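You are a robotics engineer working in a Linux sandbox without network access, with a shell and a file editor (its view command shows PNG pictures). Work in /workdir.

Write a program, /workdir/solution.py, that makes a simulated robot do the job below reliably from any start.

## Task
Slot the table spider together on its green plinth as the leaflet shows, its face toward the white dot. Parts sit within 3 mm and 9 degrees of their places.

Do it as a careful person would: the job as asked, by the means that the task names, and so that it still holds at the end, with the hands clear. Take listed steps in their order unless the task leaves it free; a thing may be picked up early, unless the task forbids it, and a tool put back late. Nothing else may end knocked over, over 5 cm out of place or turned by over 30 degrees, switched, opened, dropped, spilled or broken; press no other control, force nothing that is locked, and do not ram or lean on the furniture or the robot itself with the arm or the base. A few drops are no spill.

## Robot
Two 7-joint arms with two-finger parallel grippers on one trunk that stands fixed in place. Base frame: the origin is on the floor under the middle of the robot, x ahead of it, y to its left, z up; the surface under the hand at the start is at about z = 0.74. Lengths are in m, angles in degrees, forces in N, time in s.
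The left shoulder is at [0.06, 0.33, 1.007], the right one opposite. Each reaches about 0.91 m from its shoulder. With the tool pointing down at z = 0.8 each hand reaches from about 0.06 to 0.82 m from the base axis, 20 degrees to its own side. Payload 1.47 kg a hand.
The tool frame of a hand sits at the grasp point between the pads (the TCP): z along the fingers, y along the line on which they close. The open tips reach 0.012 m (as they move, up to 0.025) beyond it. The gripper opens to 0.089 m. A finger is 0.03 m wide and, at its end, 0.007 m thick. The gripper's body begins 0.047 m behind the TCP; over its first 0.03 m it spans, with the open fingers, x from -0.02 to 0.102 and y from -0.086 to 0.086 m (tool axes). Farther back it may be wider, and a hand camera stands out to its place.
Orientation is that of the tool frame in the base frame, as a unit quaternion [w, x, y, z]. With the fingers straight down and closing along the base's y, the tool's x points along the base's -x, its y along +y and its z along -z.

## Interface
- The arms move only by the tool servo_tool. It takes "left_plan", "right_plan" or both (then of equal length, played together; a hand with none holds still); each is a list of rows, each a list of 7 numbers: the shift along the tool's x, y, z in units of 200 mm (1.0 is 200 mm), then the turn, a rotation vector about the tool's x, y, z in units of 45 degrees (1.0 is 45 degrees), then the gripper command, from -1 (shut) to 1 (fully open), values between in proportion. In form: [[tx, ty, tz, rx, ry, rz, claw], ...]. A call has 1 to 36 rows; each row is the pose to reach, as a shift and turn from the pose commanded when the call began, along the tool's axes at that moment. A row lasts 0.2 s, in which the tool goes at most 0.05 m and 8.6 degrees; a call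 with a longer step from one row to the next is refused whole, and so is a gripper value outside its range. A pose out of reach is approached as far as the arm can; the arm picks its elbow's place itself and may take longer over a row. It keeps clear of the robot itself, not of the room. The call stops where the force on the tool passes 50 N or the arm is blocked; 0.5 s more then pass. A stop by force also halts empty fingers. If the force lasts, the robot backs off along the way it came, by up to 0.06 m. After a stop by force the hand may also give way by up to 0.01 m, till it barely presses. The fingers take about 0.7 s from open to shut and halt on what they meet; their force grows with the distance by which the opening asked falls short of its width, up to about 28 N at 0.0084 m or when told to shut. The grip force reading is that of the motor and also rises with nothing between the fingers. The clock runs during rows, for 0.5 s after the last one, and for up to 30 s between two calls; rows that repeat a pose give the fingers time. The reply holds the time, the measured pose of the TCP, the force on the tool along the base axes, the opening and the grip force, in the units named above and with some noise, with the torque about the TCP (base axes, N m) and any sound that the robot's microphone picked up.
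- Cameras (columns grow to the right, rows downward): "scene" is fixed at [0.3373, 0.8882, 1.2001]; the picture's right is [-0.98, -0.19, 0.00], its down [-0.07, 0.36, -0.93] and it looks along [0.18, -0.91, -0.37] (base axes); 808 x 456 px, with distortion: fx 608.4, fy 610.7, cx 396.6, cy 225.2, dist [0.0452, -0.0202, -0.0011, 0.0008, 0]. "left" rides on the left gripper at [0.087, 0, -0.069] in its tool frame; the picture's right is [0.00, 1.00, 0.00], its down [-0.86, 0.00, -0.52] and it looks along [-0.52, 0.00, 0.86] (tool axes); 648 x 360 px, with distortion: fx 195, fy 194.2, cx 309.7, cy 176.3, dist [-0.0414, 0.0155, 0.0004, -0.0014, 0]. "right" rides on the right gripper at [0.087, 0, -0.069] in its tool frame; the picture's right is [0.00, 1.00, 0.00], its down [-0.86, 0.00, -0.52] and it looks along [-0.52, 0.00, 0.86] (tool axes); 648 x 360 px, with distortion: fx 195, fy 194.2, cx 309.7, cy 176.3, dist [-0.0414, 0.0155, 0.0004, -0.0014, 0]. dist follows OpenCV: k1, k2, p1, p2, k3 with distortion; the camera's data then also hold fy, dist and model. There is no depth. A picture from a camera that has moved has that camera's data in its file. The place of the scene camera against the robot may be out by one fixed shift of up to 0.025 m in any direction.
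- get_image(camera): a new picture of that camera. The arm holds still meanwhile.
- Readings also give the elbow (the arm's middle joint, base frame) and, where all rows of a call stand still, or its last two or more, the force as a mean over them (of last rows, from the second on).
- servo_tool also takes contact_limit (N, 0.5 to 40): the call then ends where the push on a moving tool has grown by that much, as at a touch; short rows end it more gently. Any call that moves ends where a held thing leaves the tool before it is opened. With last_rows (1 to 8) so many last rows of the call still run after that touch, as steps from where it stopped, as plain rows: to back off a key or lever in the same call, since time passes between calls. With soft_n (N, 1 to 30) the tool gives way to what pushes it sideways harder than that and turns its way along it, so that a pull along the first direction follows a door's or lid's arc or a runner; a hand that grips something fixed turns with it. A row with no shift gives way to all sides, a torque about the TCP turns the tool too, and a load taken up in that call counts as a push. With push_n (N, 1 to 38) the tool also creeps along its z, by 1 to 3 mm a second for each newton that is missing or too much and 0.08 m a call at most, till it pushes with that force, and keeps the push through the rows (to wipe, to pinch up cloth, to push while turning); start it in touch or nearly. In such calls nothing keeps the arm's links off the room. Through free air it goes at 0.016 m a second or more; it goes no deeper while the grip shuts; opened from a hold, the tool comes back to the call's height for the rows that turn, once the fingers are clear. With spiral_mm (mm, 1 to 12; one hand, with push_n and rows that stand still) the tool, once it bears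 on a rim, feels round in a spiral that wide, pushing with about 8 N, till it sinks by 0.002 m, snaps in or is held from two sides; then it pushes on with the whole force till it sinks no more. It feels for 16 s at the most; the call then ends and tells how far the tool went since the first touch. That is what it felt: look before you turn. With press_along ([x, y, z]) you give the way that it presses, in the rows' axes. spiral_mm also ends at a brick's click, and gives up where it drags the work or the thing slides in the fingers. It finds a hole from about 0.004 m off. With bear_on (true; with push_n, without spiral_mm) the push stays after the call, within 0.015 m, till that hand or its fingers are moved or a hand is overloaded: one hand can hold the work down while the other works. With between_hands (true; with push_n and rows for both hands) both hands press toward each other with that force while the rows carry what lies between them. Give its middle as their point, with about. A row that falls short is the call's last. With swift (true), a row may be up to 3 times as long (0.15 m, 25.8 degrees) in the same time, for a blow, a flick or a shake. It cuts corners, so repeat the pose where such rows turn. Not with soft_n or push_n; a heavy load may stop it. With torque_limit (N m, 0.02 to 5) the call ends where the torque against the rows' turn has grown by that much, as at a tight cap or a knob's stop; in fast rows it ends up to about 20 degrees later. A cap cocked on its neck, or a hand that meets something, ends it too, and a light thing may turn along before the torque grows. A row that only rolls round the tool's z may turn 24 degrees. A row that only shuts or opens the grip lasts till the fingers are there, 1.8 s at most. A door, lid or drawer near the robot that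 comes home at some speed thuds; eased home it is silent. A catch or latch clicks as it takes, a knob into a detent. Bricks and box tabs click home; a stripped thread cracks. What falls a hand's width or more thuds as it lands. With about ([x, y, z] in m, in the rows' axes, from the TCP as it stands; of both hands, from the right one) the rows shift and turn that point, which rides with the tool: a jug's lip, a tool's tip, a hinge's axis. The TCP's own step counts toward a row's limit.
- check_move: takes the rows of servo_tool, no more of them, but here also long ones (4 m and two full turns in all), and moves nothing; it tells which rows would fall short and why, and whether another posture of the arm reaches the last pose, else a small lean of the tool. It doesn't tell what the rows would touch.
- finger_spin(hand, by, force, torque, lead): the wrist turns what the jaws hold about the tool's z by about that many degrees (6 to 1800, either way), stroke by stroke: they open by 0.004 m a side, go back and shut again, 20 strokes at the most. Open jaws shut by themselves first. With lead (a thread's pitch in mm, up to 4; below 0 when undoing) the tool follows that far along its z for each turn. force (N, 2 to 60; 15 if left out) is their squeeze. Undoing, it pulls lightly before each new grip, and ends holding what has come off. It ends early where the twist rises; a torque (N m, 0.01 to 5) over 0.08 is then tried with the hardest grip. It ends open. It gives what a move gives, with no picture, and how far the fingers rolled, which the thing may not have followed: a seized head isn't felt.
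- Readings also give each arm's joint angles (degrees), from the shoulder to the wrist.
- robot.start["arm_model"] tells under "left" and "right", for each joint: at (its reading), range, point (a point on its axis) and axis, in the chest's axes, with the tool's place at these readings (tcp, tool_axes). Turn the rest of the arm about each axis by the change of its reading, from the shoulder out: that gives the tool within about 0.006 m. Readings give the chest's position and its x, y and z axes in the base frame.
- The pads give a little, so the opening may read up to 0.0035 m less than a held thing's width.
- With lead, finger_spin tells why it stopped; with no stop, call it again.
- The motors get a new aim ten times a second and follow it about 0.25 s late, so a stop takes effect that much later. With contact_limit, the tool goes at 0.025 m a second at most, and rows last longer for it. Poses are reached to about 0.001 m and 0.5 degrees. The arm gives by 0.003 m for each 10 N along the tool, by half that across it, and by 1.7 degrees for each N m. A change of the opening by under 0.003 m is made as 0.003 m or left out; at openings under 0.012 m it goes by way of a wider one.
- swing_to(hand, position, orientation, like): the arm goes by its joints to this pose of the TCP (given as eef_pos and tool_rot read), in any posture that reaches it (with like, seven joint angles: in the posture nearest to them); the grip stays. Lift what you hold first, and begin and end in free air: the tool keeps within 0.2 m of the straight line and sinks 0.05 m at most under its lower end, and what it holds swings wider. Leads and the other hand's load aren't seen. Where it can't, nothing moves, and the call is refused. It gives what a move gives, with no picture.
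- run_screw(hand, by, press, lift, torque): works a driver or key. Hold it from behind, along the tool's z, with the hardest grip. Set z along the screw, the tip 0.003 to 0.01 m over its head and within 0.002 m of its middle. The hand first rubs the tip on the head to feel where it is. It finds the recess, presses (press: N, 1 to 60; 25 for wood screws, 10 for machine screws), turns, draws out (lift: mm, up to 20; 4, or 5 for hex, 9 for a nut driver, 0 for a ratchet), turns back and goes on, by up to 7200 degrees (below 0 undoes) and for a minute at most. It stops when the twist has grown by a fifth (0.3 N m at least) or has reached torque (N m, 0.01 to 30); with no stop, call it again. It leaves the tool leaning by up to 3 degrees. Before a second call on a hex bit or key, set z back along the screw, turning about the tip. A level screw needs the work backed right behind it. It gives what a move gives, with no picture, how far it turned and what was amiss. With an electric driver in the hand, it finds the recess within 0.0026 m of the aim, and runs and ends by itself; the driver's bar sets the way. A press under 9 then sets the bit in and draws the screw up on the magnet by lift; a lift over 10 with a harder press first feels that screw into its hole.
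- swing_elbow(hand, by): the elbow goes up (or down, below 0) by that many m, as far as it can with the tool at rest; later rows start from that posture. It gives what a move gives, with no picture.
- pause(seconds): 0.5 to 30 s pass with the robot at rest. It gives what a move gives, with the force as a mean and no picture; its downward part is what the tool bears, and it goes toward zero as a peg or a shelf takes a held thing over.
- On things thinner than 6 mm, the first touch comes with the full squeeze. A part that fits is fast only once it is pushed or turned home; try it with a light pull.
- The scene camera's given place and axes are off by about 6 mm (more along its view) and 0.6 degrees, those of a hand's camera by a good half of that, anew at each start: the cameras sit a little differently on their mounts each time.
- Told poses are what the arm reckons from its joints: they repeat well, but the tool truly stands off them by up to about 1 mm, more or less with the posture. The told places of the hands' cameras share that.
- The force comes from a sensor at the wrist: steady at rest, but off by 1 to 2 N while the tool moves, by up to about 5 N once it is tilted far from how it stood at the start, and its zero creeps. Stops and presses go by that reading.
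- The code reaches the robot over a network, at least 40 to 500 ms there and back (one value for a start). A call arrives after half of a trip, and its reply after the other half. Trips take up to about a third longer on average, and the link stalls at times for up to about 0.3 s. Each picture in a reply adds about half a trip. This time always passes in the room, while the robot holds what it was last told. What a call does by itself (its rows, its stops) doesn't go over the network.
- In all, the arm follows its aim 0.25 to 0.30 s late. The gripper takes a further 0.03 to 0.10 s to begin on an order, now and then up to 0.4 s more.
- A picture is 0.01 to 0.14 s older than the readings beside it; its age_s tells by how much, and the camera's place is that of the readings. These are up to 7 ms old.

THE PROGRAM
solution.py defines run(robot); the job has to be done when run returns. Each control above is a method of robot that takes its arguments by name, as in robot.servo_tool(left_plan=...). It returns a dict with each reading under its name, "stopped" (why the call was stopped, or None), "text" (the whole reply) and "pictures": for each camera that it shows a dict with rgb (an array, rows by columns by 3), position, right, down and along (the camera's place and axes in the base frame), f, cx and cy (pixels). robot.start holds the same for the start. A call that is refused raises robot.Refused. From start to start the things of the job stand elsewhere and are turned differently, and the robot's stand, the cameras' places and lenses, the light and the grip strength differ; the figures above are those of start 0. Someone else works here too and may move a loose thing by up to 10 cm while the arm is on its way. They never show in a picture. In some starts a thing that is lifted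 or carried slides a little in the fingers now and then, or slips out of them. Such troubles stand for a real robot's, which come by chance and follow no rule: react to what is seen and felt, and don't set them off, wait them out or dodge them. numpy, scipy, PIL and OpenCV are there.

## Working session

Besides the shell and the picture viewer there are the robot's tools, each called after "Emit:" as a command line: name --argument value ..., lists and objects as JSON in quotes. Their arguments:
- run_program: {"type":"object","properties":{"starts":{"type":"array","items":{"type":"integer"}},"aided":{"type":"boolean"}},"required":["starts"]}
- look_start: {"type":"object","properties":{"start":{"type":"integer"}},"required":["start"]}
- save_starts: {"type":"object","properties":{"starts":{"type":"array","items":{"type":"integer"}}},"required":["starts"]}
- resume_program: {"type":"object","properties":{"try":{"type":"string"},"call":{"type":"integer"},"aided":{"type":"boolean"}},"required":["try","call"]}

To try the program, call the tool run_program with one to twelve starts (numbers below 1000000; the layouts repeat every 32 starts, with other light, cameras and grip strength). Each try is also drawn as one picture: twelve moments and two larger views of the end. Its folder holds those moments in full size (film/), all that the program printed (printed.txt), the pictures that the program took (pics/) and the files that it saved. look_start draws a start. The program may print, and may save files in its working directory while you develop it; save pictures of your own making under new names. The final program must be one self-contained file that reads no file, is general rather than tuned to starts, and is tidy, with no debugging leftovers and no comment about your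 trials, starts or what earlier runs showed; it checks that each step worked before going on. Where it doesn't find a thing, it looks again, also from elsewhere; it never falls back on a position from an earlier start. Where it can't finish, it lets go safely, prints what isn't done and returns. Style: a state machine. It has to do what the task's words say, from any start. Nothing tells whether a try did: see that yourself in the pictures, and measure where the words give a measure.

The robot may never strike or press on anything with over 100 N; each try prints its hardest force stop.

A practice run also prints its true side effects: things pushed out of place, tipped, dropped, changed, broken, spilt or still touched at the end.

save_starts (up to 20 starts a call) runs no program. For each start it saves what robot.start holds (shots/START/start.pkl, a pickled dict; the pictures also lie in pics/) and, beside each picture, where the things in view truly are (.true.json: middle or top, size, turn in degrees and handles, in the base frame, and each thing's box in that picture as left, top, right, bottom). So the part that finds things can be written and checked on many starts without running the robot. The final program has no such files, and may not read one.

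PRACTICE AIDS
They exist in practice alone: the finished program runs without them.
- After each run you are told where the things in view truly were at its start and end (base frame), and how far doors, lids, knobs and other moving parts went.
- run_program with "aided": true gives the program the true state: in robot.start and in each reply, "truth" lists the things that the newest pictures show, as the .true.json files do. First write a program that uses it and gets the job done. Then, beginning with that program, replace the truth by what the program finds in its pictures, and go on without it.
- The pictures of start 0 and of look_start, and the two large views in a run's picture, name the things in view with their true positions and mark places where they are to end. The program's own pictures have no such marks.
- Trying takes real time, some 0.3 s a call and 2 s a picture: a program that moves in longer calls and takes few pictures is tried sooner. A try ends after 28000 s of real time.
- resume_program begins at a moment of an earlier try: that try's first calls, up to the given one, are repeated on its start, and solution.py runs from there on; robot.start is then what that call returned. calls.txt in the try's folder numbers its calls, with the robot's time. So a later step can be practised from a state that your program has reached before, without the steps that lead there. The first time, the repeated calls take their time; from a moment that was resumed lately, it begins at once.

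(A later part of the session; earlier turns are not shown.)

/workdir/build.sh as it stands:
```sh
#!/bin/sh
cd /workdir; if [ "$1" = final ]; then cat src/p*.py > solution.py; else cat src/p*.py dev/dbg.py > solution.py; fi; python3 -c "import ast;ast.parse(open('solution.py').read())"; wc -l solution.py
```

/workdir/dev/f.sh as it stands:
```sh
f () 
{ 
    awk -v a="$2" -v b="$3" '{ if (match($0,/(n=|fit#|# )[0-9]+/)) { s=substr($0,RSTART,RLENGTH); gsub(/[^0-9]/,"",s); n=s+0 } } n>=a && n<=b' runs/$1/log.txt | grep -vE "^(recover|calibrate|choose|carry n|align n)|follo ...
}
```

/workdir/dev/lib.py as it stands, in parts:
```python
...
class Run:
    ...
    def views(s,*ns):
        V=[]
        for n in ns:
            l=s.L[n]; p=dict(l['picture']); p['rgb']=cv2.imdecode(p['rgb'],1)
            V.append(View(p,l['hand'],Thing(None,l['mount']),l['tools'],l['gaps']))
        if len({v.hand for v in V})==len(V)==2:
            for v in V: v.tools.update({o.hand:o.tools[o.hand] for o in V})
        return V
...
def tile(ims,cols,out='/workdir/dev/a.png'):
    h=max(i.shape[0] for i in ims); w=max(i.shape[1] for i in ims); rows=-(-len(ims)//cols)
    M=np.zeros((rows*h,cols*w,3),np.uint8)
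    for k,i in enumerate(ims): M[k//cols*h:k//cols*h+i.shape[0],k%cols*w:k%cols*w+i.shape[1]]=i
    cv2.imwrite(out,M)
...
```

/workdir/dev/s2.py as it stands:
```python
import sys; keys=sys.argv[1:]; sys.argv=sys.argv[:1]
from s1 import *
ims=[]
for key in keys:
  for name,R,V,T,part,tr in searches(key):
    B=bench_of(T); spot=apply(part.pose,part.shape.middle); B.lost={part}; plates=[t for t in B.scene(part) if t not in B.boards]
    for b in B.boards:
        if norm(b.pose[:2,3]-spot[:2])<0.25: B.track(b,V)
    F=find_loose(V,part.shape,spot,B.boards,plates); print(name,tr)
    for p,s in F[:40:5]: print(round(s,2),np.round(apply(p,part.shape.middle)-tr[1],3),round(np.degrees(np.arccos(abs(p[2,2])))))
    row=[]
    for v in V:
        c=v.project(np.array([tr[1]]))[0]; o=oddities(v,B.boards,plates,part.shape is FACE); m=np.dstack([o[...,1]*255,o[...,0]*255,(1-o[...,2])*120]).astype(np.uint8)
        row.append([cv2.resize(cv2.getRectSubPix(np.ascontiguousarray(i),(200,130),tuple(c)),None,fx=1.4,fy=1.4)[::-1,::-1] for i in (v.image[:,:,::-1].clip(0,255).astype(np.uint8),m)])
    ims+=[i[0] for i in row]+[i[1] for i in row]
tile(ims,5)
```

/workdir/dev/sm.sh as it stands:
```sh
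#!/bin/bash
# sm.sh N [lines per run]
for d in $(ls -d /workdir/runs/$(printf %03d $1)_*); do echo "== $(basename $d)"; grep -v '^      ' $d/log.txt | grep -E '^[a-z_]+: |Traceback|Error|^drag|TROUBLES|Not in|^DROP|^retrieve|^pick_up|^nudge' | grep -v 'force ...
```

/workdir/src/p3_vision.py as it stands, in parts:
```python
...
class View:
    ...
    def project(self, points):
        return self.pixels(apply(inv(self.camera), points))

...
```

```bash
cd /workdir/dev; cat s1_c.txt s1_d.txt | sed -E 's/ away [0-9]+//; s/ [0-9]+s$//; s/share //; s/ disc| leg pair//; s/017_start//' | paste - - - 
```

```text
10 medium 0.95 err 1 tilt 90 vs 90	10 medium 0.97 err 0 tilt 1 vs 2	10 short 0.96 err 0 tilt 6 vs 6
10 long 0.57 err 3 tilt 96 vs 85	13 small 0.91 err 1 tilt 90 vs 90	13 long 0.80 err 1 tilt 90 vs 90
13 short 0.97 err 0 tilt 5 vs 5	13 face 1.00 err 1 tilt 90 vs 90	4 medium 0.97 err 1 tilt 90 vs 90
4 small 0.85 err 1 tilt 0 vs 1	19:3:35:35 spine 0.91 err 2 tilt 0 vs 0	19:7:77 small 0.93 err 1 tilt 89 vs 90
19:7:162 large 0.84 err 1 tilt 90 vs 90	19:7:226 medium 0.82 err 2 tilt 90 vs 90	19:7:245 medium 0.83 err 1 tilt 90 vs 90
19:7:343 medium 0.87 err 1 tilt 90 vs 90	19:7:367 medium 0.81 err 1 tilt 90 vs 90	19:7:504 long 0.77 err 1 tilt 4 vs 4
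20:1:35 spine 0.92 err 1 tilt 90 vs 90	20:1:149 large 0.72 err 1 tilt 90 vs 90	20:1:240 medium 0.69 err 2 tilt 90 vs 90
20:1:289 medium 0.83 err 2 tilt 0 vs 1	20:1:335 short 0.85 err 1 tilt 90 vs 89	20:1:356 short 0.90 err 1 tilt 90 vs 90
20:1:414 long 0.67 err 1 tilt 90 vs 90	20:2:144 large 0.68 err 1 tilt 91 vs 90	20:2:209 large 0.30 err 227 tilt 142 vs 52
20:2:253 large 0.80 err 3 tilt 90 vs 90	20:2:299 large 0.15 err 134 tilt 152 vs 3	20:2:358 large 0.77 err 3 tilt 90 vs 90
20:2:404 large 0.28 err 102 tilt 0 vs 78	20:6:69 small 0.93 err 1 tilt 0 vs 0	20:9:168 small 0.92 err 2 tilt 90 vs 90
20:9:191 small 0.88 err 2 tilt 90 vs 90	23:8:176 medium 0.85 err 0 tilt 0 vs 1	23:8:214 small 0.91 err 1 tilt 0 vs 2
23:15:159 medium 0.79 err 1 tilt 90 vs 90	23:15:181 medium 0.99 err 0 tilt 90 vs 90	23:15:241 small 0.98 err 1 tilt 90 vs 90
24:8:181 medium 0.92 err 1 tilt 0 vs 0	24:8:223 small 0.92 err 1 tilt 0 vs 2	24:8:368 face 0.91 err 0 tilt 0 vs 0
24:11:72 small 0.89 err 1 tilt 0 vs 3	24:11:150 large 0.92 err 1 tilt 0 vs 0	24:11:355 short 0.83 err 1 tilt 90 vs 90
24:11:376 short 0.88 err 1 tilt 90 vs 90	25:18:35 spine 0.95 err 1 tilt 90 vs 90	
```

```bash
cd /workdir; ./build.sh
```

```text
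1893 solution.py
```

Emit:
run_program --starts '[22,24,25,26,27,28,29,30,31]' --aided true

```text
start 22: the program ran to its end; ended at 1730 s after 602 calls; force stops 0; side effects: none; picture: runs/026_start22/film.png
truly, at the start (base frame, m): web plinth middle [0.675, -0.09, 0.747], turned -90.0 degrees; spider spine middle [0.714, -0.351, 0.78], turned -91.0 degrees; spider face middle [0.539, -0.353, 0.771], turned -91.0 degrees; short leg pair middle [0.532, 0.214, 0.786], turned -90.0 degrees; long leg pair middle [0.667, 0.174, 0.799], turned -90.0 degrees; long leg pair middle [0.747, 0.174, 0.799], turned -90.0 degrees; short leg pair middle [0.597, 0.134, 0.786], turned -90.0 degrees; small body disc middle [0.538, -0.433, 0.765], turned -91.0 degrees; medium body disc middle [0.54, -0.268, 0.773], turned -91.0 degrees; large body disc middle [0.619, -0.344, 0.78], turned -91.0 degrees; medium body disc middle [0.618, -0.439, 0.773], turned -91.0 degrees; small body disc middle [0.62, -0.259, 0.765], turned -91.0 degrees; disc rack middle [0.639, -0.349, 0.746], turned -91.0 degrees; leg rack middle [0.647, 0.174, 0.746], turned -90.0 degrees; red flat plug middle [0.74, -0.574, 0.745], turned -180.0 degrees
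truly, at the end (base frame, m): web plinth middle [0.617, -0.092, 0.747], turned -90.0 degrees; spider spine middle [0.618, -0.092, 0.78], turned 0.0 degrees; spider face middle [0.538, -0.353, 0.771], turned -91.0 degrees; short leg pair middle [0.532, 0.214, 0.786], turned -90.0 degrees; long leg pair middle [0.667, 0.174, 0.799], turned -90.0 degrees; long leg pair middle [0.747, 0.174, 0.799], turned -90.0 degrees; short leg pair middle [0.597, 0.134, 0.786], turned -90.0 degrees; small body disc middle [0.707, -0.092, 0.811], turned -90.0 degrees; medium body disc middle [0.687, -0.092, 0.817], turned -90.0 degrees; large body disc middle [0.579, -0.169, 0.754], turned 10.0 degrees; medium body disc middle [0.617, -0.439, 0.773], turned -91.0 degrees; small body disc middle [0.619, -0.259, 0.765], turned -91.0 degrees; disc rack middle [0.638, -0.349, 0.746], turned -91.0 degrees; leg rack middle [0.647, 0.174, 0.746], turned -90.0 degrees
TROUBLES 35 seated 3

start 24: the program ran to its end; ended at 710 s after 349 calls; force stops 0; side effects: none; picture: runs/026_start24/film.png
truly, at the start (base frame, m): web plinth middle [0.586, 0.06, 0.747], turned -90.0 degrees; spider spine middle [0.628, -0.21, 0.78], turned -90.0 degrees; spider face middle [0.453, -0.215, 0.771], turned -90.0 degrees; short leg pair middle [0.425, 0.37, 0.786], turned -89.0 degrees; long leg pair middle [0.561, 0.334, 0.799], turned -89.0 degrees; long leg pair middle [0.641, 0.336, 0.799], turned -89.0 degrees; short leg pair middle [0.492, 0.292, 0.786], turned -89.0 degrees; small body disc middle [0.453, -0.295, 0.765], turned -90.0 degrees; medium body disc middle [0.452, -0.13, 0.773], turned -90.0 degrees; large body disc middle [0.533, -0.205, 0.78],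 turned -90.0 degrees; medium body disc middle [0.533, -0.3, 0.773], turned -90.0 degrees; small body disc middle [0.532, -0.12, 0.765], turned -90.0 degrees; disc rack middle [0.553, -0.21, 0.746], turned -90.0 degrees; leg rack middle [0.541, 0.333, 0.746], turned -89.0 degrees; red flat plug middle [0.64, -0.424, 0.745], turned -180.0 degrees; spider leaflet middle [0.858, -0.022, 0.873], turned -101.0 degrees
truly, at the end (base frame, m): web plinth middle [0.591, 0.057, 0.747], turned -90.0 degrees; spider spine middle [0.592, 0.057, 0.78], turned 0.0 degrees; spider face middle [0.501, 0.057, 0.821], turned -90.0 degrees; short leg pair middle [0.522, 0.057, 0.796], turned -90.0 degrees; long leg pair middle [0.562, 0.057, 0.809], turned -90.0 degrees; long leg pair middle [0.542, 0.057, 0.809], turned -90.0 degrees; short leg pair middle [0.581, 0.057, 0.796], turned -90.0 degrees; small body disc middle [0.681, 0.057, 0.811], turned -90.0 degrees; medium body disc middle [0.661, 0.057, 0.817], turned -90.0 degrees; large body disc middle [0.641, 0.057, 0.822], turned -90.0 degrees; medium body disc middle [0.621, 0.057, 0.817], turned -90.0 degrees; small body disc middle [0.602, 0.057, 0.811], turned -90.0 degrees; leg rack middle [0.541, 0.333, 0.746], turned -89.0 degrees; disc rack middle [0.552, -0.21, 0.746], turned -90.0 degrees; red flat plug middle [0.64, -0.424, 0.745], turned -180.0 degrees; red round plug middle [0.68, -0.424, 0.746], turned -180.0 degrees
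TROUBLES 0 seated 11

start 25: the program ran to its end; ended at 1236 s after 393 calls; force stops 0; side effects: none; picture: runs/026_start25/film.png
truly, at the start (base frame, m): web plinth middle [0.651, 0.015, 0.747], turned -95.0 degrees; spider spine middle [0.738, -0.265, 0.78], turned -90.0 degrees; spider face middle [0.563, -0.269, 0.771], turned -90.0 degrees; short leg pair middle [0.523, 0.332, 0.786], turned -92.0 degrees; long leg pair middle [0.657, 0.288, 0.799], turned -92.0 degrees; long leg pair middle [0.737, 0.286, 0.799], turned -92.0 degrees; short leg pair middle [0.586, 0.25, 0.786], turned -92.0 degrees; small body disc middle [0.563, -0.349, 0.765], turned -90.0 degrees; medium body disc middle [0.564, -0.184, 0.773], turned -90.0 degrees; large body disc middle [0.643, -0.259, 0.78], turned -90.0 degrees; medium body disc middle [0.643, -0.354, 0.773], turned -90.0 degrees; small body disc middle [0.644, -0.174, 0.765], turned -90.0 degrees; disc rack middle [0.663, -0.264, 0.746], turned -90.0 degrees; leg rack middle [0.637, 0.289, 0.746], turned -92.0 degrees
truly, at the end (base frame, m): web plinth middle [0.651, 0.015, 0.747], turned -95.0 degrees; spider spine middle [0.775, -0.265, 0.755], turned -90.0 degrees; spider face middle [0.563, -0.269, 0.771], turned -90.0 degrees; short leg pair middle [0.523, 0.332, 0.786], turned -92.0 degrees; long leg pair middle [0.657, 0.288, 0.799], turned -92.0 degrees; long leg pair middle [0.737, 0.286, 0.799], turned -92.0 degrees; short leg pair middle [0.586, 0.25, 0.786], turned -92.0 degrees; small body disc middle [0.563, -0.349, 0.765], turned -90.0 degrees; medium body disc middle [0.564, -0.184, 0.773], turned -90.0 degrees; large body disc middle [0.643, -0.259, 0.78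], turned -90.0 degrees; medium body disc middle [0.643, -0.354, 0.773], turned -90.0 degrees; small body disc middle [0.644, -0.174, 0.765], turned -90.0 degrees; leg rack middle [0.637, 0.289, 0.746], turned -92.0 degrees; disc rack middle [0.663, -0.264, 0.746], turned -90.0 degrees; red flat plug middle [0.74, -0.474, 0.745], turned -180.0 degrees
TROUBLES 31 seated 0

start 26: the program ran to its end; ended at 799 s after 320 calls; force stops 0; side effects: none; picture: runs/026_start26/film.png
truly, at the start (base frame, m): web plinth middle [0.572, -0.099, 0.747], turned -177.0 degrees; spider spine middle [0.696, -0.373, 0.78], turned -89.0 degrees; spider face middle [0.521, -0.38, 0.771], turned -89.0 degrees; short leg pair middle [0.478, 0.238, 0.786], turned -92.0 degrees; long leg pair middle [0.612, 0.194, 0.799], turned -92.0 degrees; long leg pair middle [0.692, 0.191, 0.799], turned -92.0 degrees; short leg pair middle [0.541, 0.156, 0.786], turned -92.0 degrees; small body disc middle [0.523, -0.46, 0.765], turned -89.0 degrees; medium body disc middle [0.52, -0.295, 0.773], turned -89.0 degrees; large body disc middle [0.601, -0.369, 0.78], turned -89.0 degrees; medium body disc middle [0.603, -0.464, 0.773], turned -89.0 degrees; small body disc middle [0.6, -0.284, 0.765], turned -89.0 degrees; disc rack middle [0.621, -0.373, 0.746], turned -89.0 degrees; leg rack middle [0.592, 0.194, 0.746], turned -92.0 degrees
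truly, at the end (base frame, m): web plinth middle [0.571, -0.099, 0.747], turned -177.0 degrees; spider spine middle [0.571, -0.1, 0.78], turned -87.0 degrees; spider face middle [0.566, -0.009, 0.821], turned 4.0 degrees; short leg pair middle [0.567, -0.029, 0.796], turned -177.0 degrees; long leg pair middle [0.569, -0.069, 0.809], turned -177.0 degrees; long leg pair middle [0.568, -0.049, 0.809], turned -177.0 degrees; short leg pair middle [0.57, -0.089, 0.796], turned -177.0 degrees; small body disc middle [0.576, -0.189, 0.811], turned -177.0 degrees; medium body disc middle [0.575, -0.169, 0.817], turned -177.0 degrees; large body disc middle [0.573, -0.149, 0.822], turned -177.0 degrees; medium body disc middle [0.572, -0.129, 0.817], turned 3.0 degrees; small body disc middle [0.571, -0.109, 0.811], turned 3.0 degrees; disc rack middle [0.622, -0.373, 0.746], turned -89.0 degrees; leg rack middle [0.592, 0.194, 0.746], turned -92.0 degrees; red flat plug middle [0.69, -0.574, 0.745], turned -180.0 degrees
TROUBLES 0 seated 11

start 27: the program ran to its end; ended at 624 s after 321 calls; force stops 0; side effects: none; picture: runs/026_start27/film.png
truly, at the start (base frame, m): web plinth middle [0.588, 0.01, 0.747], turned -93.0 degrees; spider spine middle [0.73, -0.275, 0.78], turned -92.0 degrees; spider face middle [0.555, -0.272, 0.771], turned -92.0 degrees; short leg pair middle [0.511, 0.326, 0.786], turned -90.0 degrees; long leg pair middle [0.646, 0.286, 0.799], turned -90.0 degrees; long leg pair middle [0.726, 0.286, 0.799], turned -90.0 degrees; short leg pair middle [0.576, 0.246, 0.786], turned -90.0 degrees; small body disc middle [0.552, -0.352, 0.765], turned -92.0 degrees; medium body disc middle [0.559, -0.187, 0.773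], turned -92.0 degrees; large body disc middle [0.635, -0.265, 0.78], turned -92.0 degrees; medium body disc middle [0.632, -0.36, 0.773], turned -92.0 degrees; small body disc middle [0.639, -0.18, 0.765], turned -92.0 degrees; leg rack middle [0.626, 0.286, 0.746], turned -90.0 degrees; white flat plug middle [0.74, -0.734, 0.745], turned -180.0 degrees; red lead middle [0.76, -0.589, 0.742]; red flat plug middle [0.74, -0.474, 0.745], turned -180.0 degrees
truly, at the end (base frame, m): web plinth middle [0.59, 0.007, 0.747], turned -93.0 degrees; spider spine middle [0.59, 0.007, 0.78], turned -3.0 degrees; spider face middle [0.5, 0.011, 0.821], turned -93.0 degrees; short leg pair middle [0.52, 0.01, 0.796], turned -93.0 degrees; long leg pair middle [0.56, 0.008, 0.809], turned -93.0 degrees; long leg pair middle [0.54, 0.009, 0.809], turned -93.0 degrees; short leg pair middle [0.58, 0.007, 0.796], turned -93.0 degrees; small body disc middle [0.68, 0.002, 0.811], turned -93.0 degrees; medium body disc middle [0.66, 0.003, 0.817], turned -93.0 degrees; large body disc middle [0.64, 0.004, 0.822], turned -93.0 degrees; medium body disc middle [0.62, 0.005, 0.817], turned -93.0 degrees; small body disc middle [0.6, 0.006, 0.811], turned -93.0 degrees; leg rack middle [0.626, 0.286, 0.746], turned -90.0 degrees; disc rack middle [0.655, -0.271, 0.746], turned -92.0 degrees; red flat plug middle [0.74, -0.474, 0.745], turned -180.0 degrees
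TROUBLES 0 seated 11

start 28: the program ran to its end; ended at 844 s after 407 calls; force stops 0; side effects: none; picture: runs/026_start28/film.png
truly, at the start (base frame, m): web plinth middle [0.66, -0.095, 0.747], turned -88.0 degrees; spider spine middle [0.723, -0.364, 0.78], turned -86.0 degrees; spider face middle [0.549, -0.382, 0.771], turned -86.0 degrees; short leg pair middle [0.532, 0.213, 0.786], turned -91.0 degrees; long leg pair middle [0.666, 0.17, 0.799], turned -91.0 degrees; long leg pair middle [0.746, 0.168, 0.799], turned -91.0 degrees; short leg pair middle [0.595, 0.132, 0.786], turned -91.0 degrees; small body disc middle [0.555, -0.461, 0.765], turned -86.0 degrees; medium body disc middle [0.543, -0.297, 0.773], turned -86.0 degrees; large body disc middle [0.628, -0.365, 0.78], turned -86.0 degrees; medium body disc middle [0.636, -0.46, 0.773], turned -86.0 degrees; small body disc middle [0.622, -0.281, 0.765], turned -86.0 degrees; leg rack middle [0.646, 0.171, 0.746], turned -91.0 degrees; disc rack middle [0.649, -0.369, 0.746], turned -86.0 degrees
truly, at the end (base frame, m): web plinth middle [0.661, -0.096, 0.747], turned -88.0 degrees; spider spine middle [0.662, -0.096, 0.78], turned 2.0 degrees; spider face middle [0.571, -0.1, 0.821], turned -88.0 degrees; short leg pair middle [0.591, -0.099, 0.796], turned -87.0 degrees; long leg pair middle [0.631, -0.097, 0.809], turned -88.0 degrees; long leg pair middle [0.611, -0.098, 0.809], turned -88.0 degrees; short leg pair middle [0.651, -0.096, 0.796], turned -88.0 degrees; small body disc middle [0.751, -0.092, 0.811], turned -88.0 degrees; medium body disc middle [0.731, -0.093, 0.817], turned -88.0 degrees; large body disc middle [0.711, -0.094, 0.822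], turned -88.0 degrees; medium body disc middle [0.691, -0.095, 0.817], turned -88.0 degrees; small body disc middle [0.671, -0.096, 0.811], turned -88.0 degrees; disc rack middle [0.649, -0.369, 0.746], turned -86.0 degrees; leg rack middle [0.646, 0.171, 0.746], turned -91.0 degrees
TROUBLES 1 seated 11

start 29: the program ran to its end; ended at 726 s after 327 calls; force stops 0; side effects: none; picture: runs/026_start29/film.png
truly, at the start (base frame, m): web plinth middle [0.582, 0.017, 0.747], turned -81.0 degrees; spider spine middle [0.66, -0.274, 0.78], turned -88.0 degrees; spider face middle [0.485, -0.284, 0.771], turned -88.0 degrees; short leg pair middle [0.471, 0.34, 0.786], turned -92.0 degrees; long leg pair middle [0.604, 0.295, 0.799], turned -92.0 degrees; long leg pair middle [0.684, 0.292, 0.799], turned -92.0 degrees; short leg pair middle [0.532, 0.257, 0.786], turned -92.0 degrees; small body disc middle [0.488, -0.364, 0.765], turned -88.0 degrees; medium body disc middle [0.482, -0.199, 0.773], turned -88.0 degrees; large body disc middle [0.565, -0.271, 0.78], turned -88.0 degrees; medium body disc middle [0.568, -0.366, 0.773], turned -88.0 degrees; small body disc middle [0.562, -0.186, 0.765], turned -88.0 degrees; disc rack middle [0.585, -0.276, 0.746], turned -88.0 degrees; leg rack middle [0.584, 0.295, 0.746], turned -92.0 degrees
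truly, at the end (base frame, m): web plinth middle [0.584, 0.015, 0.747], turned -81.0 degrees; spider spine middle [0.585, 0.015, 0.78], turned 9.0 degrees; spider face middle [0.495, 0.001, 0.821], turned -81.0 degrees; short leg pair middle [0.515, 0.004, 0.796], turned -81.0 degrees; long leg pair middle [0.554, 0.01, 0.809], turned -81.0 degrees; long leg pair middle [0.535, 0.007, 0.809], turned -81.0 degrees; short leg pair middle [0.574, 0.013, 0.796], turned -81.0 degrees; small body disc middle [0.673, 0.029, 0.811], turned -81.0 degrees; medium body disc middle [0.653, 0.026, 0.817], turned -81.0 degrees; large body disc middle [0.634, 0.022, 0.822], turned -81.0 degrees; medium body disc middle [0.614, 0.019, 0.817], turned -81.0 degrees; small body disc middle [0.594, 0.016, 0.811], turned -81.0 degrees; leg rack middle [0.584, 0.295, 0.746], turned -92.0 degrees; disc rack middle [0.585, -0.276, 0.746], turned -88.0 degrees; red flat plug middle [0.69, -0.474, 0.745], turned -180.0 degrees; red round plug middle [0.73, -0.473, 0.746], turned -180.0 degrees
TROUBLES 0 seated 11

start 30: the program ran to its end; ended at 2498 s after 915 calls; force stops 0; side effects: none; picture: runs/026_start30/film.png
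truly, at the start (base frame, m): web plinth middle [0.698, -0.134, 0.747], turned -92.0 degrees; spider spine middle [0.703, -0.418, 0.78], turned -90.0 degrees; spider face middle [0.528, -0.424, 0.771], turned -90.0 degrees; short leg pair middle [0.504, 0.177, 0.786], turned -90.0 degrees; long leg pair middle [0.639, 0.137, 0.799], turned -90.0 degrees; long leg pair middle [0.719, 0.137, 0.799], turned -90.0 degrees; short leg pair middle [0.569, 0.097, 0.786], turned -90.0 degrees; small body disc middle [0.528, -0.504, 0.765], turned -90.0 degrees; medium body disc middle [0.528, -0.339, 0.773], turned -90.0 degrees; large body disc middle [0.608, -0.413, 0.78], turned -90.0 degrees; medium body disc middle [0.608, -0.508, 0.773], turned -90.0 degrees; small body disc middle [0.608, -0.328, 0.765], turned -90.0 degrees; leg rack middle [0.619, 0.137, 0.746], turned -90.0 degrees
truly, at the end (base frame, m): web plinth middle [0.598, -0.116, 0.747], turned -92.0 degrees; spider spine middle [0.598, -0.116, 0.78], turned -2.0 degrees; spider face middle [0.536, -0.198, 0.777], turned -68.0 degrees; short leg pair middle [0.528, -0.114, 0.796], turned -91.0 degrees; long leg pair middle [0.567, -0.115, 0.809], turned -92.0 degrees; long leg pair middle [0.547, -0.115, 0.809], turned -87.0 degrees; short leg pair middle [0.587, -0.116, 0.796], turned -92.0 degrees; small body disc middle [0.687, -0.119, 0.811], turned -92.0 degrees; medium body disc middle [0.667, -0.118, 0.817], turned -92.0 degrees; large body disc middle [0.647, -0.118, 0.822], turned -92.0 degrees; medium body disc middle [0.627, -0.117, 0.817], turned -92.0 degrees; small body disc middle [0.607, -0.117, 0.811], turned -92.0 degrees; disc rack middle [0.627, -0.418, 0.746], turned -90.0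 degrees; leg rack middle [0.619, 0.137, 0.746], turned -90.0 degrees
TROUBLES 31 seated 10

start 31: the program ran to its end; ended at 751 s after 398 calls; force stops 0; side effects: none; picture: runs/026_start31/film.png
truly, at the start (base frame, m): web plinth middle [0.625, -0.04, 0.747], turned -90.0 degrees; spider spine middle [0.682, -0.317, 0.78], turned -93.0 degrees; spider face middle [0.507, -0.314, 0.771], turned -93.0 degrees; short leg pair middle [0.455, 0.258, 0.786], turned -89.0 degrees; long leg pair middle [0.591, 0.22, 0.799], turned -89.0 degrees; long leg pair middle [0.671, 0.221, 0.799], turned -89.0 degrees; short leg pair middle [0.521, 0.179, 0.786], turned -89.0 degrees; small body disc middle [0.503, -0.393, 0.765], turned -93.0 degrees; medium body disc middle [0.511, -0.229, 0.773], turned -93.0 degrees; large body disc middle [0.587, -0.307, 0.78], turned -93.0 degrees; medium body disc middle [0.583, -0.402, 0.773], turned -93.0 degrees; small body disc middle [0.591, -0.222, 0.765], turned -93.0 degrees; leg rack middle [0.571, 0.22, 0.746], turned -89.0 degrees; disc rack middle [0.607, -0.313, 0.746], turned -93.0 degrees
truly, at the end (base frame, m): web plinth middle [0.632, -0.042, 0.747], turned -90.0 degrees; spider spine middle [0.633, -0.041, 0.78], turned 0.0 degrees; spider face middle [0.543, -0.042, 0.821], turned -90.0 degrees; short leg pair middle [0.563, -0.041, 0.796], turned -90.0 degrees; long leg pair middle [0.602, -0.041, 0.809], turned -90.0 degrees; long leg pair middle [0.582, -0.041, 0.809], turned -90.0 degrees; short leg pair middle [0.623, -0.041, 0.796], turned -90.0 degrees; small body disc middle [0.722, -0.042, 0.811], turned -90.0 degrees; medium body disc middle [0.702, -0.041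, 0.817], turned -90.0 degrees; large body disc middle [0.683, -0.041, 0.822], turned -90.0 degrees; medium body disc middle [0.662, -0.041, 0.817], turned -90.0 degrees; small body disc middle [0.643, -0.041, 0.811], turned -90.0 degrees; disc rack middle [0.607, -0.313, 0.746], turned -92.0 degrees; leg rack middle [0.571, 0.22, 0.746], turned -89.0 degrees; red flat plug middle [0.69, -0.524, 0.745], turned -180.0 degrees; red round plug middle [0.73, -0.523, 0.746], turned -180.0 degrees
TROUBLES 1 seated 11
```

```bash
cd /workdir; bash dev/sm.sh 26 16 | grep -v "^drag.*plinth"
```

```text
== 026_start22
carry: SLIP right row 6
retrieve n=130 large disc ('[628.6 -345.0 754.9 | -90.0 0.0 -90.7]' true [0.666, -0.345, 0.755], -91.0, 90)]) 
pick_up n=130 large disc right w73.9 play 12 tilt 0 then hand_over 
hand_over: SLIP right row 24
search: cannot find the large disc
   (x3)
Not in place: large disc, medium disc, small disc, short leg pair, long leg pair, long leg pair, short leg pair, face
TROUBLES 35 seated 3 cpu 551
== 026_start24
TROUBLES 0 seated 11 cpu 66
== 026_start25
carry: SLIP right row 8
retrieve n=43 spine ('[739.2 -263.0 754.6 | -90.0 0.0 -90.5]' true [0.775, -0.265, 0.755], -90.0, 90)]) 
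retrieve: no way to get at the spine
retrieve n=55 spine ('[739.1 -263.0 754.5 | -90.0 0.0 -90.5]' true [0.775, -0.265, 0.755], -90.0, 90)]) 
retrieve: no way to get at the spine
retrieve n=67 spine ('[739.1 -262.9 754.5 | -90.0 0.0 -90.6]' true [0.775, -0.265, 0.755], -90.0, 90)]) 
retrieve: no way to get at the spine
retrieve n=79 spine ('[739.1 -263.0 754.6 | -90.0 -0.0 -90.6]' true [0.775, -0.265, 0.755], -90.0, 90)]) 
retrieve: no way to get at the spine
retrieve n=91 spine ('[739.0 -262.9 754.5 | -90.0 0.0 -90.5]' true [0.775, -0.265, 0.755], -90.0, 90)]) 
retrieve: no way to get at the spine
retrieve n=103 spine ('[739.2 -262.9 754.3 | -90.0 0.0 -90.5]' true [0.775, -0.265, 0.755], -90.0, 90)]) 
retrieve: no way to get at the spine
retrieve n=115 spine ('[739.0 -262.9 754.7 | -90.0 0.0 -90.5]' true [0.775, -0.265, 0.755], -90.0, 90)]) 
retrieve: no way to get at the spine
retrieve n=127 spine ('[739.1 -263.0 754.5 | -90.0 0.0 -90.5]' true [0.775, -0.265, 0.755], -90.0, 90)]) 
TROUBLES 31 seated 0 cpu 444
== 026_start26
TROUBLES 0 seated 11 cpu 60
== 026_start27
TROUBLES 0 seated 11 cpu 59
== 026_start28
carry: SLIP right row 12
retrieve n=345 face ('[540.1 -352.0 754.9 | 90.0 -0.0 -95.2]' true [0.513, -0.35, 0.755], -95.0, 90)]) 
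pick_up n=345 face right w50.5 play 12 tilt 0 then hand_over 
TROUBLES 1 seated 11 cpu 84
== 026_start29
TROUBLES 0 seated 11 cpu 61
== 026_start30
carry: the medium disc has slipped out of the fingers
retrieve n=209 medium disc ('[594.9 -145.5 752.4 | 89.5 5.1 -174.3]' true [0.595, -0.116, 0.747], -92.0, 0)]) 
pick_up n=209 medium disc right w59.9 play 12 tilt 11 then lay_down 
pick_up: something is in the way of the fingers at the medium disc
retrieve n=273 medium disc ('[609.8 -91.0 752.7 | -87.5 -10.3 148.3]' true [0.595, -0.116, 0.747], -92.0, 0)]) 
retrieve: no way to get at the medium disc
retrieve n=285 medium disc ('[619.6 -101.4 749.3 | -82.4 -7.6 119.8]' true [0.595, -0.116, 0.747], -92.0, 0)]) 
retrieve: no way to get at the medium disc
retrieve n=297 medium disc ('[592.3 -144.7 753.2 | -87.7 9.7 -4.7]' true [0.595, -0.116, 0.747], -92.0, 0)]) 
retrieve: no way to get at the medium disc
retrieve n=309 medium disc ('[580.2 -139.1 753.8 | 94.9 2.4 149.4]' true [0.595, -0.116, 0.747], -92.0, 0)]) 
retrieve: no way to get at the medium disc
retrieve n=321 medium disc ('[594.5 -86.5 753.6 | -93.6 -9.1 -170.7]' true [0.595, -0.116, 0.747], -92.0, 0)]) 
retrieve: no way to get at the medium disc
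retrieve n=343 medium disc ('[608.9 -91.1 749.3 | -84.7 -10.0 148.5]' true [0.595, -0.116, 0.747], -92.0, 0)]) 
TROUBLES 31 seated 10 cpu 827
== 026_start31
carry: SLIP right row 10
retrieve n=330 face ('[478.9 -305.9 761.4 | -111.0 7.3 104.7]' true [0.454, -0.314, 0.752], -75.0, 111)]) 
pick_up n=330 face right w50.1 play 12 tilt 22 then hand_over 
TROUBLES 1 seated 11 cpu 87
```

```bash
cd /workdir; grep -v '^      ' runs/026_start30/log.txt | grep -E '^[a-z_]+: |^drag|^retrieve|^pick_up|^lay' | sed -E "s/; the commanded pose.*//; s/ t=[0-9.]*//; s/  */ /g" | cut -c1-170 | sed -n '16,60p'; cd dev; python3 s2.py 26:22 26:30:197 26:25:33
```

```text
retrieve n=343 medium disc ('[608.9 -91.1 749.3 | -84.7 -10.0 148.5]', [('web plinth', [0.595, -0.116, 0.747], -92.0, 0)]) 
retrieve: no way to get at the medium disc
retrieve n=379 medium disc ('[609.5 -90.3 753.6 | -88.8 -9.8 150.6]', [('web plinth', [0.595, -0.116, 0.747], -92.0, 0)]) 
retrieve: no way to get at the medium disc
retrieve n=391 medium disc ('[610.6 -90.5 752.5 | -88.3 -9.3 152.0]', [('web plinth', [0.595, -0.116, 0.747], -92.0, 0)]) 
retrieve: no way to get at the medium disc
retrieve n=495 medium disc ('[606.7 -508.3 743.5 | 0.0 -0.4 -89.8]', [('medium body disc', [0.608, -0.508, 0.773], -90.0, 0)]) 
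pick_up n=495 medium disc right w4.0 play 24 [0.0 0.0 64.6 | 180.0 0.0 -0.0] tilt 0 then carry 
carry: the right hand did not arrive: stopped in row 21 (right hand): the held thing left the tool
retrieve n=697 face ('[523.0 -219.3 763.1 | -41.9 -48.8 -69.5]', [('spider face', [0.536, -0.198, 0.777], -68.0, 61)]) 
retrieve: no way to get at the face
retrieve n=709 face ('[522.9 -219.2 763.2 | -41.7 -48.9 -69.8]', [('spider face', [0.536, -0.198, 0.777], -68.0, 61)]) 
retrieve: no way to get at the face
retrieve n=721 face ('[523.1 -219.6 763.3 | -41.4 -49.1 -70.0]', [('spider face', [0.536, -0.198, 0.777], -68.0, 61)]) 
retrieve: no way to get at the face
retrieve n=733 face ('[523.0 -219.4 763.2 | -41.1 -48.9 -70.6]', [('spider face', [0.536, -0.198, 0.777], -68.0, 61)]) 
retrieve: no way to get at the face
retrieve n=745 face ('[522.9 -219.3 763.2 | -41.5 -48.9 -70.1]', [('spider face', [0.536, -0.198, 0.777], -68.0, 61)]) 
retrieve: no way to get at the face
retrieve n=757 face ('[522.9 -219.3 763.3 | -41.8 -49.0 -69.8]', [('spider face', [0.536, -0.198, 0.777], -68.0, 61)]) 
retrieve: no way to get at the face
retrieve n=769 face ('[522.8 -219.6 763.3 | -41.3 -48.9 -70.4]', [('spider face', [0.536, -0.198, 0.777], -68.0, 61)]) 
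retrieve: no way to get at the face
retrieve n=781 face ('[523.1 -219.4 763.3 | -41.6 -49.3 -70.0]', [('spider face', [0.536, -0.198, 0.777], -68.0, 61)]) 
retrieve: no way to get at the face
retrieve n=793 face ('[523.0 -219.4 763.3 | -41.5 -49.1 -70.1]', [('spider face', [0.536, -0.198, 0.777], -68.0, 61)]) 
retrieve: no way to get at the face
retrieve n=805 face ('[523.0 -219.2 763.0 | -41.7 -48.9 -69.7]', [('spider face', [0.536, -0.198, 0.777], -68.0, 61)]) 
retrieve: no way to get at the face
retrieve n=817 face ('[522.8 -219.4 763.6 | -42.0 -49.2 -69.7]', [('spider face', [0.536, -0.198, 0.777], -68.0, 61)]) 
retrieve: no way to get at the face
retrieve n=829 face ('[522.9 -219.5 763.2 | -41.6 -49.0 -70.1]', [('spider face', [0.536, -0.198, 0.777], -68.0, 61)]) 
retrieve: no way to get at the face
retrieve n=841 face ('[523.0 -219.4 763.5 | -42.1 -49.3 -69.5]', [('spider face', [0.536, -0.198, 0.777], -68.0, 61)]) 
retrieve: no way to get at the face
retrieve n=853 face ('[522.9 -219.5 763.3 | 41.4 49.0 109.9]', [('spider face', [0.536, -0.198, 0.777], -68.0, 61)]) 
retrieve: no way to get at the face
retrieve n=865 face ('[523.0 -219.2 763.2 | 41.3 49.1 110.0]', [('spider face', [0.536, -0.198, 0.777], -68.0, 61)]) 
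retrieve: no way to get at the face
retrieve n=877 face ('[522.8 -219.5 763.4 | 42.5 49.5 110.8]', [('spider face', [0.536, -0.198, 0.777], -68.0, 61)]) 
retrieve: no way to get at the face
retrieve n=889 face ('[522.7 -219.5 763.4 | 42.3 49.1 110.4]', [('spider face', [0.536, -0.198, 0.777], -68.0, 61)]) 
retrieve: no way to get at the face
retrieve n=901 face ('[522.9 -219.4 763.6 | 42.0 49.1 110.4]', [('spider face', [0.536, -0.198, 0.777], -68.0, 61)]) 
retrieve: no way to get at the face
26:22:120 ('large body disc', [0.666, -0.345, 0.755], -91.0, 90)
1.27 [-0.003 -0.     0.005] 84
1.23 [-0.003 -0.001  0.006] 80
1.22 [-0.002  0.     0.005] 83
1.2 [-0.003  0.     0.007] 89
1.17 [-0.002 -0.     0.007] 80
0.87 [0.005 0.006 0.017] 33
0.85 [ 0.001 -0.005  0.015] 68
0.83 [-0.001 -0.008  0.02 ] 77
26:22:140 ('large body disc', [0.579, -0.169, 0.754], 10.0, 90)
1.11 [-0.001  0.004  0.006] 82
1.09 [-0.002  0.003  0.005] 81
1.08 [-0.002  0.003  0.005] 84
1.07 [0.    0.004 0.006] 76
1.06 [-0.     0.003  0.006] 81
1.06 [-0.002  0.004  0.007] 82
1.05 [-0.003  0.005  0.01 ] 79
0.87 [-0.01   0.004  0.019] 83
26:25:33:33 ('spider spine', [0.775, -0.265, 0.755], -90.0, 90)
1.03 [-0.001  0.004  0.003] 85
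0.96 [0.001 0.004 0.004] 90
0.54 [-0.001  0.043  0.005] 76
0.47 [-0.022 -0.002  0.03 ] 6
0.43 [-0.005  0.014  0.029] 86
0.38 [0.077 0.042 0.024] 61
0.35 [-0.     0.035  0.029] 1
0.34 [0.014 0.022 0.008] 30
```

View /workdir/dev/a.png

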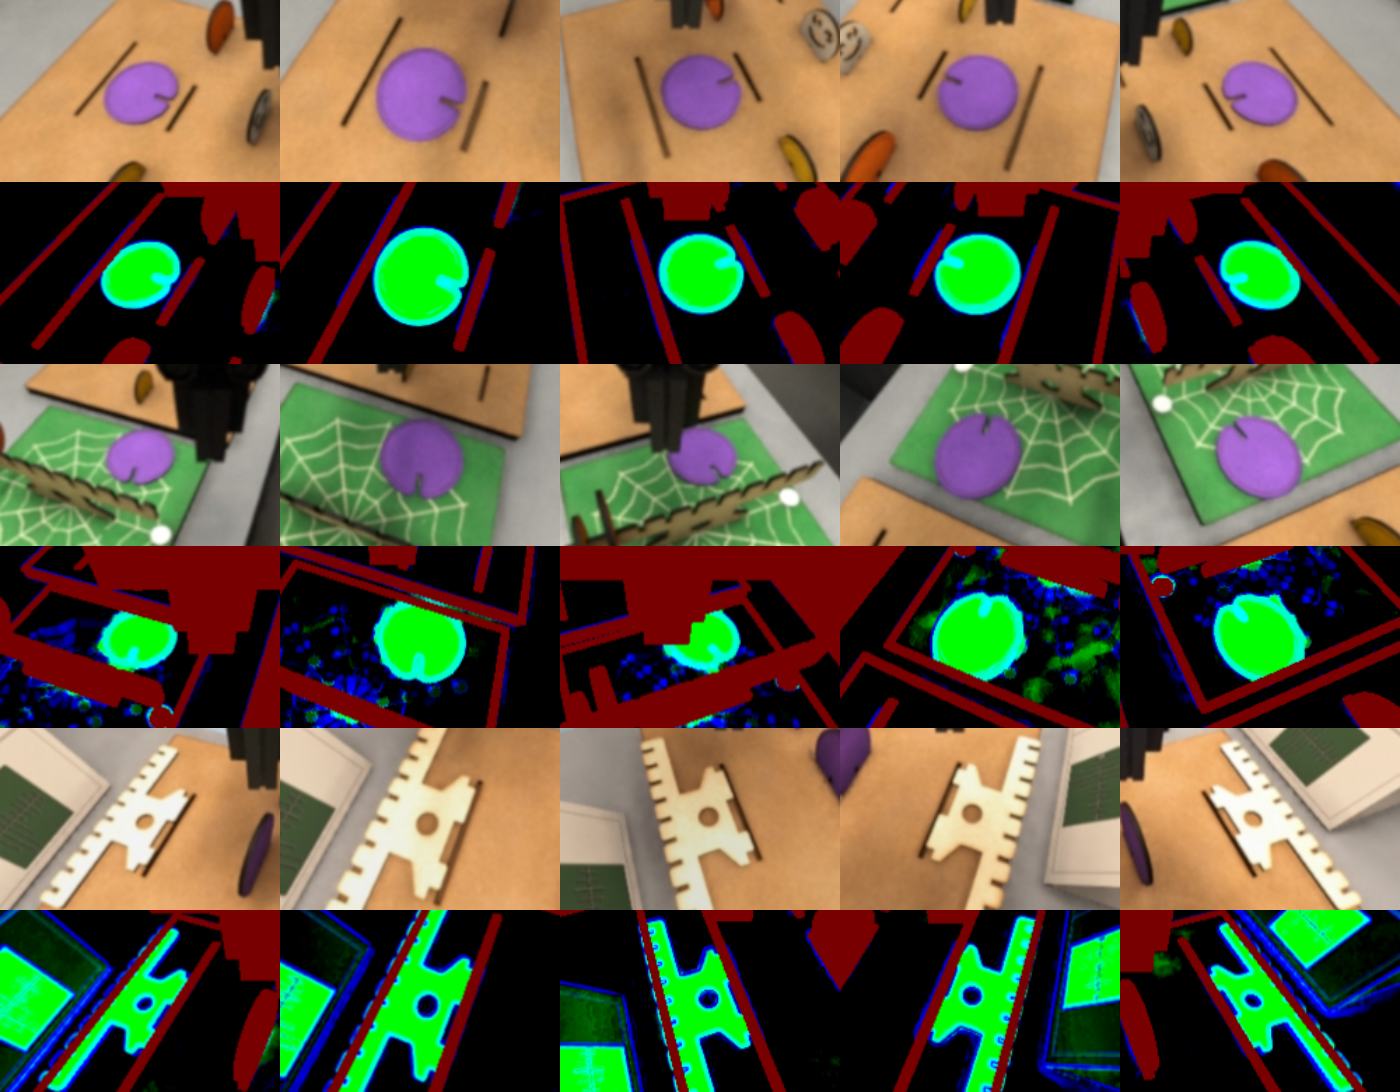

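```bash
cd /workdir; . dev/f.sh; f 026_start30 186 209 | cut -c1-200; grep -E "^(19[0-9]) " runs/026_start30/joints.txt | sed -E 's/L \[.*\] R \[[^]]*\]//' | cut -c1-200;  cd dev; cat > v2.py <<'E'
exec(open('/workdir/dev/lib.py').read())
R=Run(sys.argv[1]); n=int(sys.argv[2]); c=np.array(eval(sys.argv[3])); ns=[k for k in sorted(R.L) if k<=n][-5:]
ims=[]
for v in R.views(*ns):
    p=v.project(c[None])[0]; ims.append(cv2.resize(cv2.getRectSubPix(np.ascontiguousarray(v.image[:,:,::-1].clip(0,255).astype(np.uint8)),(150,130),tuple(p)),None,fx=3,fy=3,interpolation=cv2.INTER_CUBIC)[::-1,::-1])
tile(ims,3)
E
python3 v2.py 26:30 709 "[.536,-.198,.777]"
```

```text
 fit#197 track r+r+r+r+r 0.93 plinth[-1.9 -1.1 0.0 | 0.0 0.1 -0.1]
 fit#209 track l+l+l+l+l 0.95 plinth[2.0 1.2 -0.1 | -0.0 -0.1 0.1]
retrieve n=209 t=445.7 medium disc ('[594.9 -145.5 752.4 | 89.5 5.1 -174.3]', [('web plinth', [0.595, -0.116, 0.747], -92.0, 0)]) 
pick_up n=209 t=445.7 medium disc right w59.9 play 12 [6.9 22.1 31.7 | 84.2 -20.8 16.1] tilt 11 then lay_down 
190 servo_tool ['right_plan']  [0.5513, -0.1814, 0.9209] ["right joints allow a turn about the tool's z of: [270.0, -90.0]"]
192 servo_tool ['right_plan']  [0.5916, -0.1204, 0.9207] ["right joints allow a turn about the tool's z of: [230.0, -160.0]"]
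194 servo_tool ['right_plan']  [0.5914, -0.1385, 0.9205] ["right joints allow a turn about the tool's z of: [90.0, -300.0]"]
196 servo_tool ['right_plan']  [0.4206, -0.1384, 0.9202] ["right joints allow a turn about the tool's z of: [40.0, -320.0]"]
198 servo_tool ['right_plan']  [0.4, -0.3705, 1.0007] ["right joints allow a turn about the tool's z of: [320.0, -110.0]"]
199 swing_to ['position', 'orientation', 'like']  [0.4004, -0.3701, 1.0002] []
```

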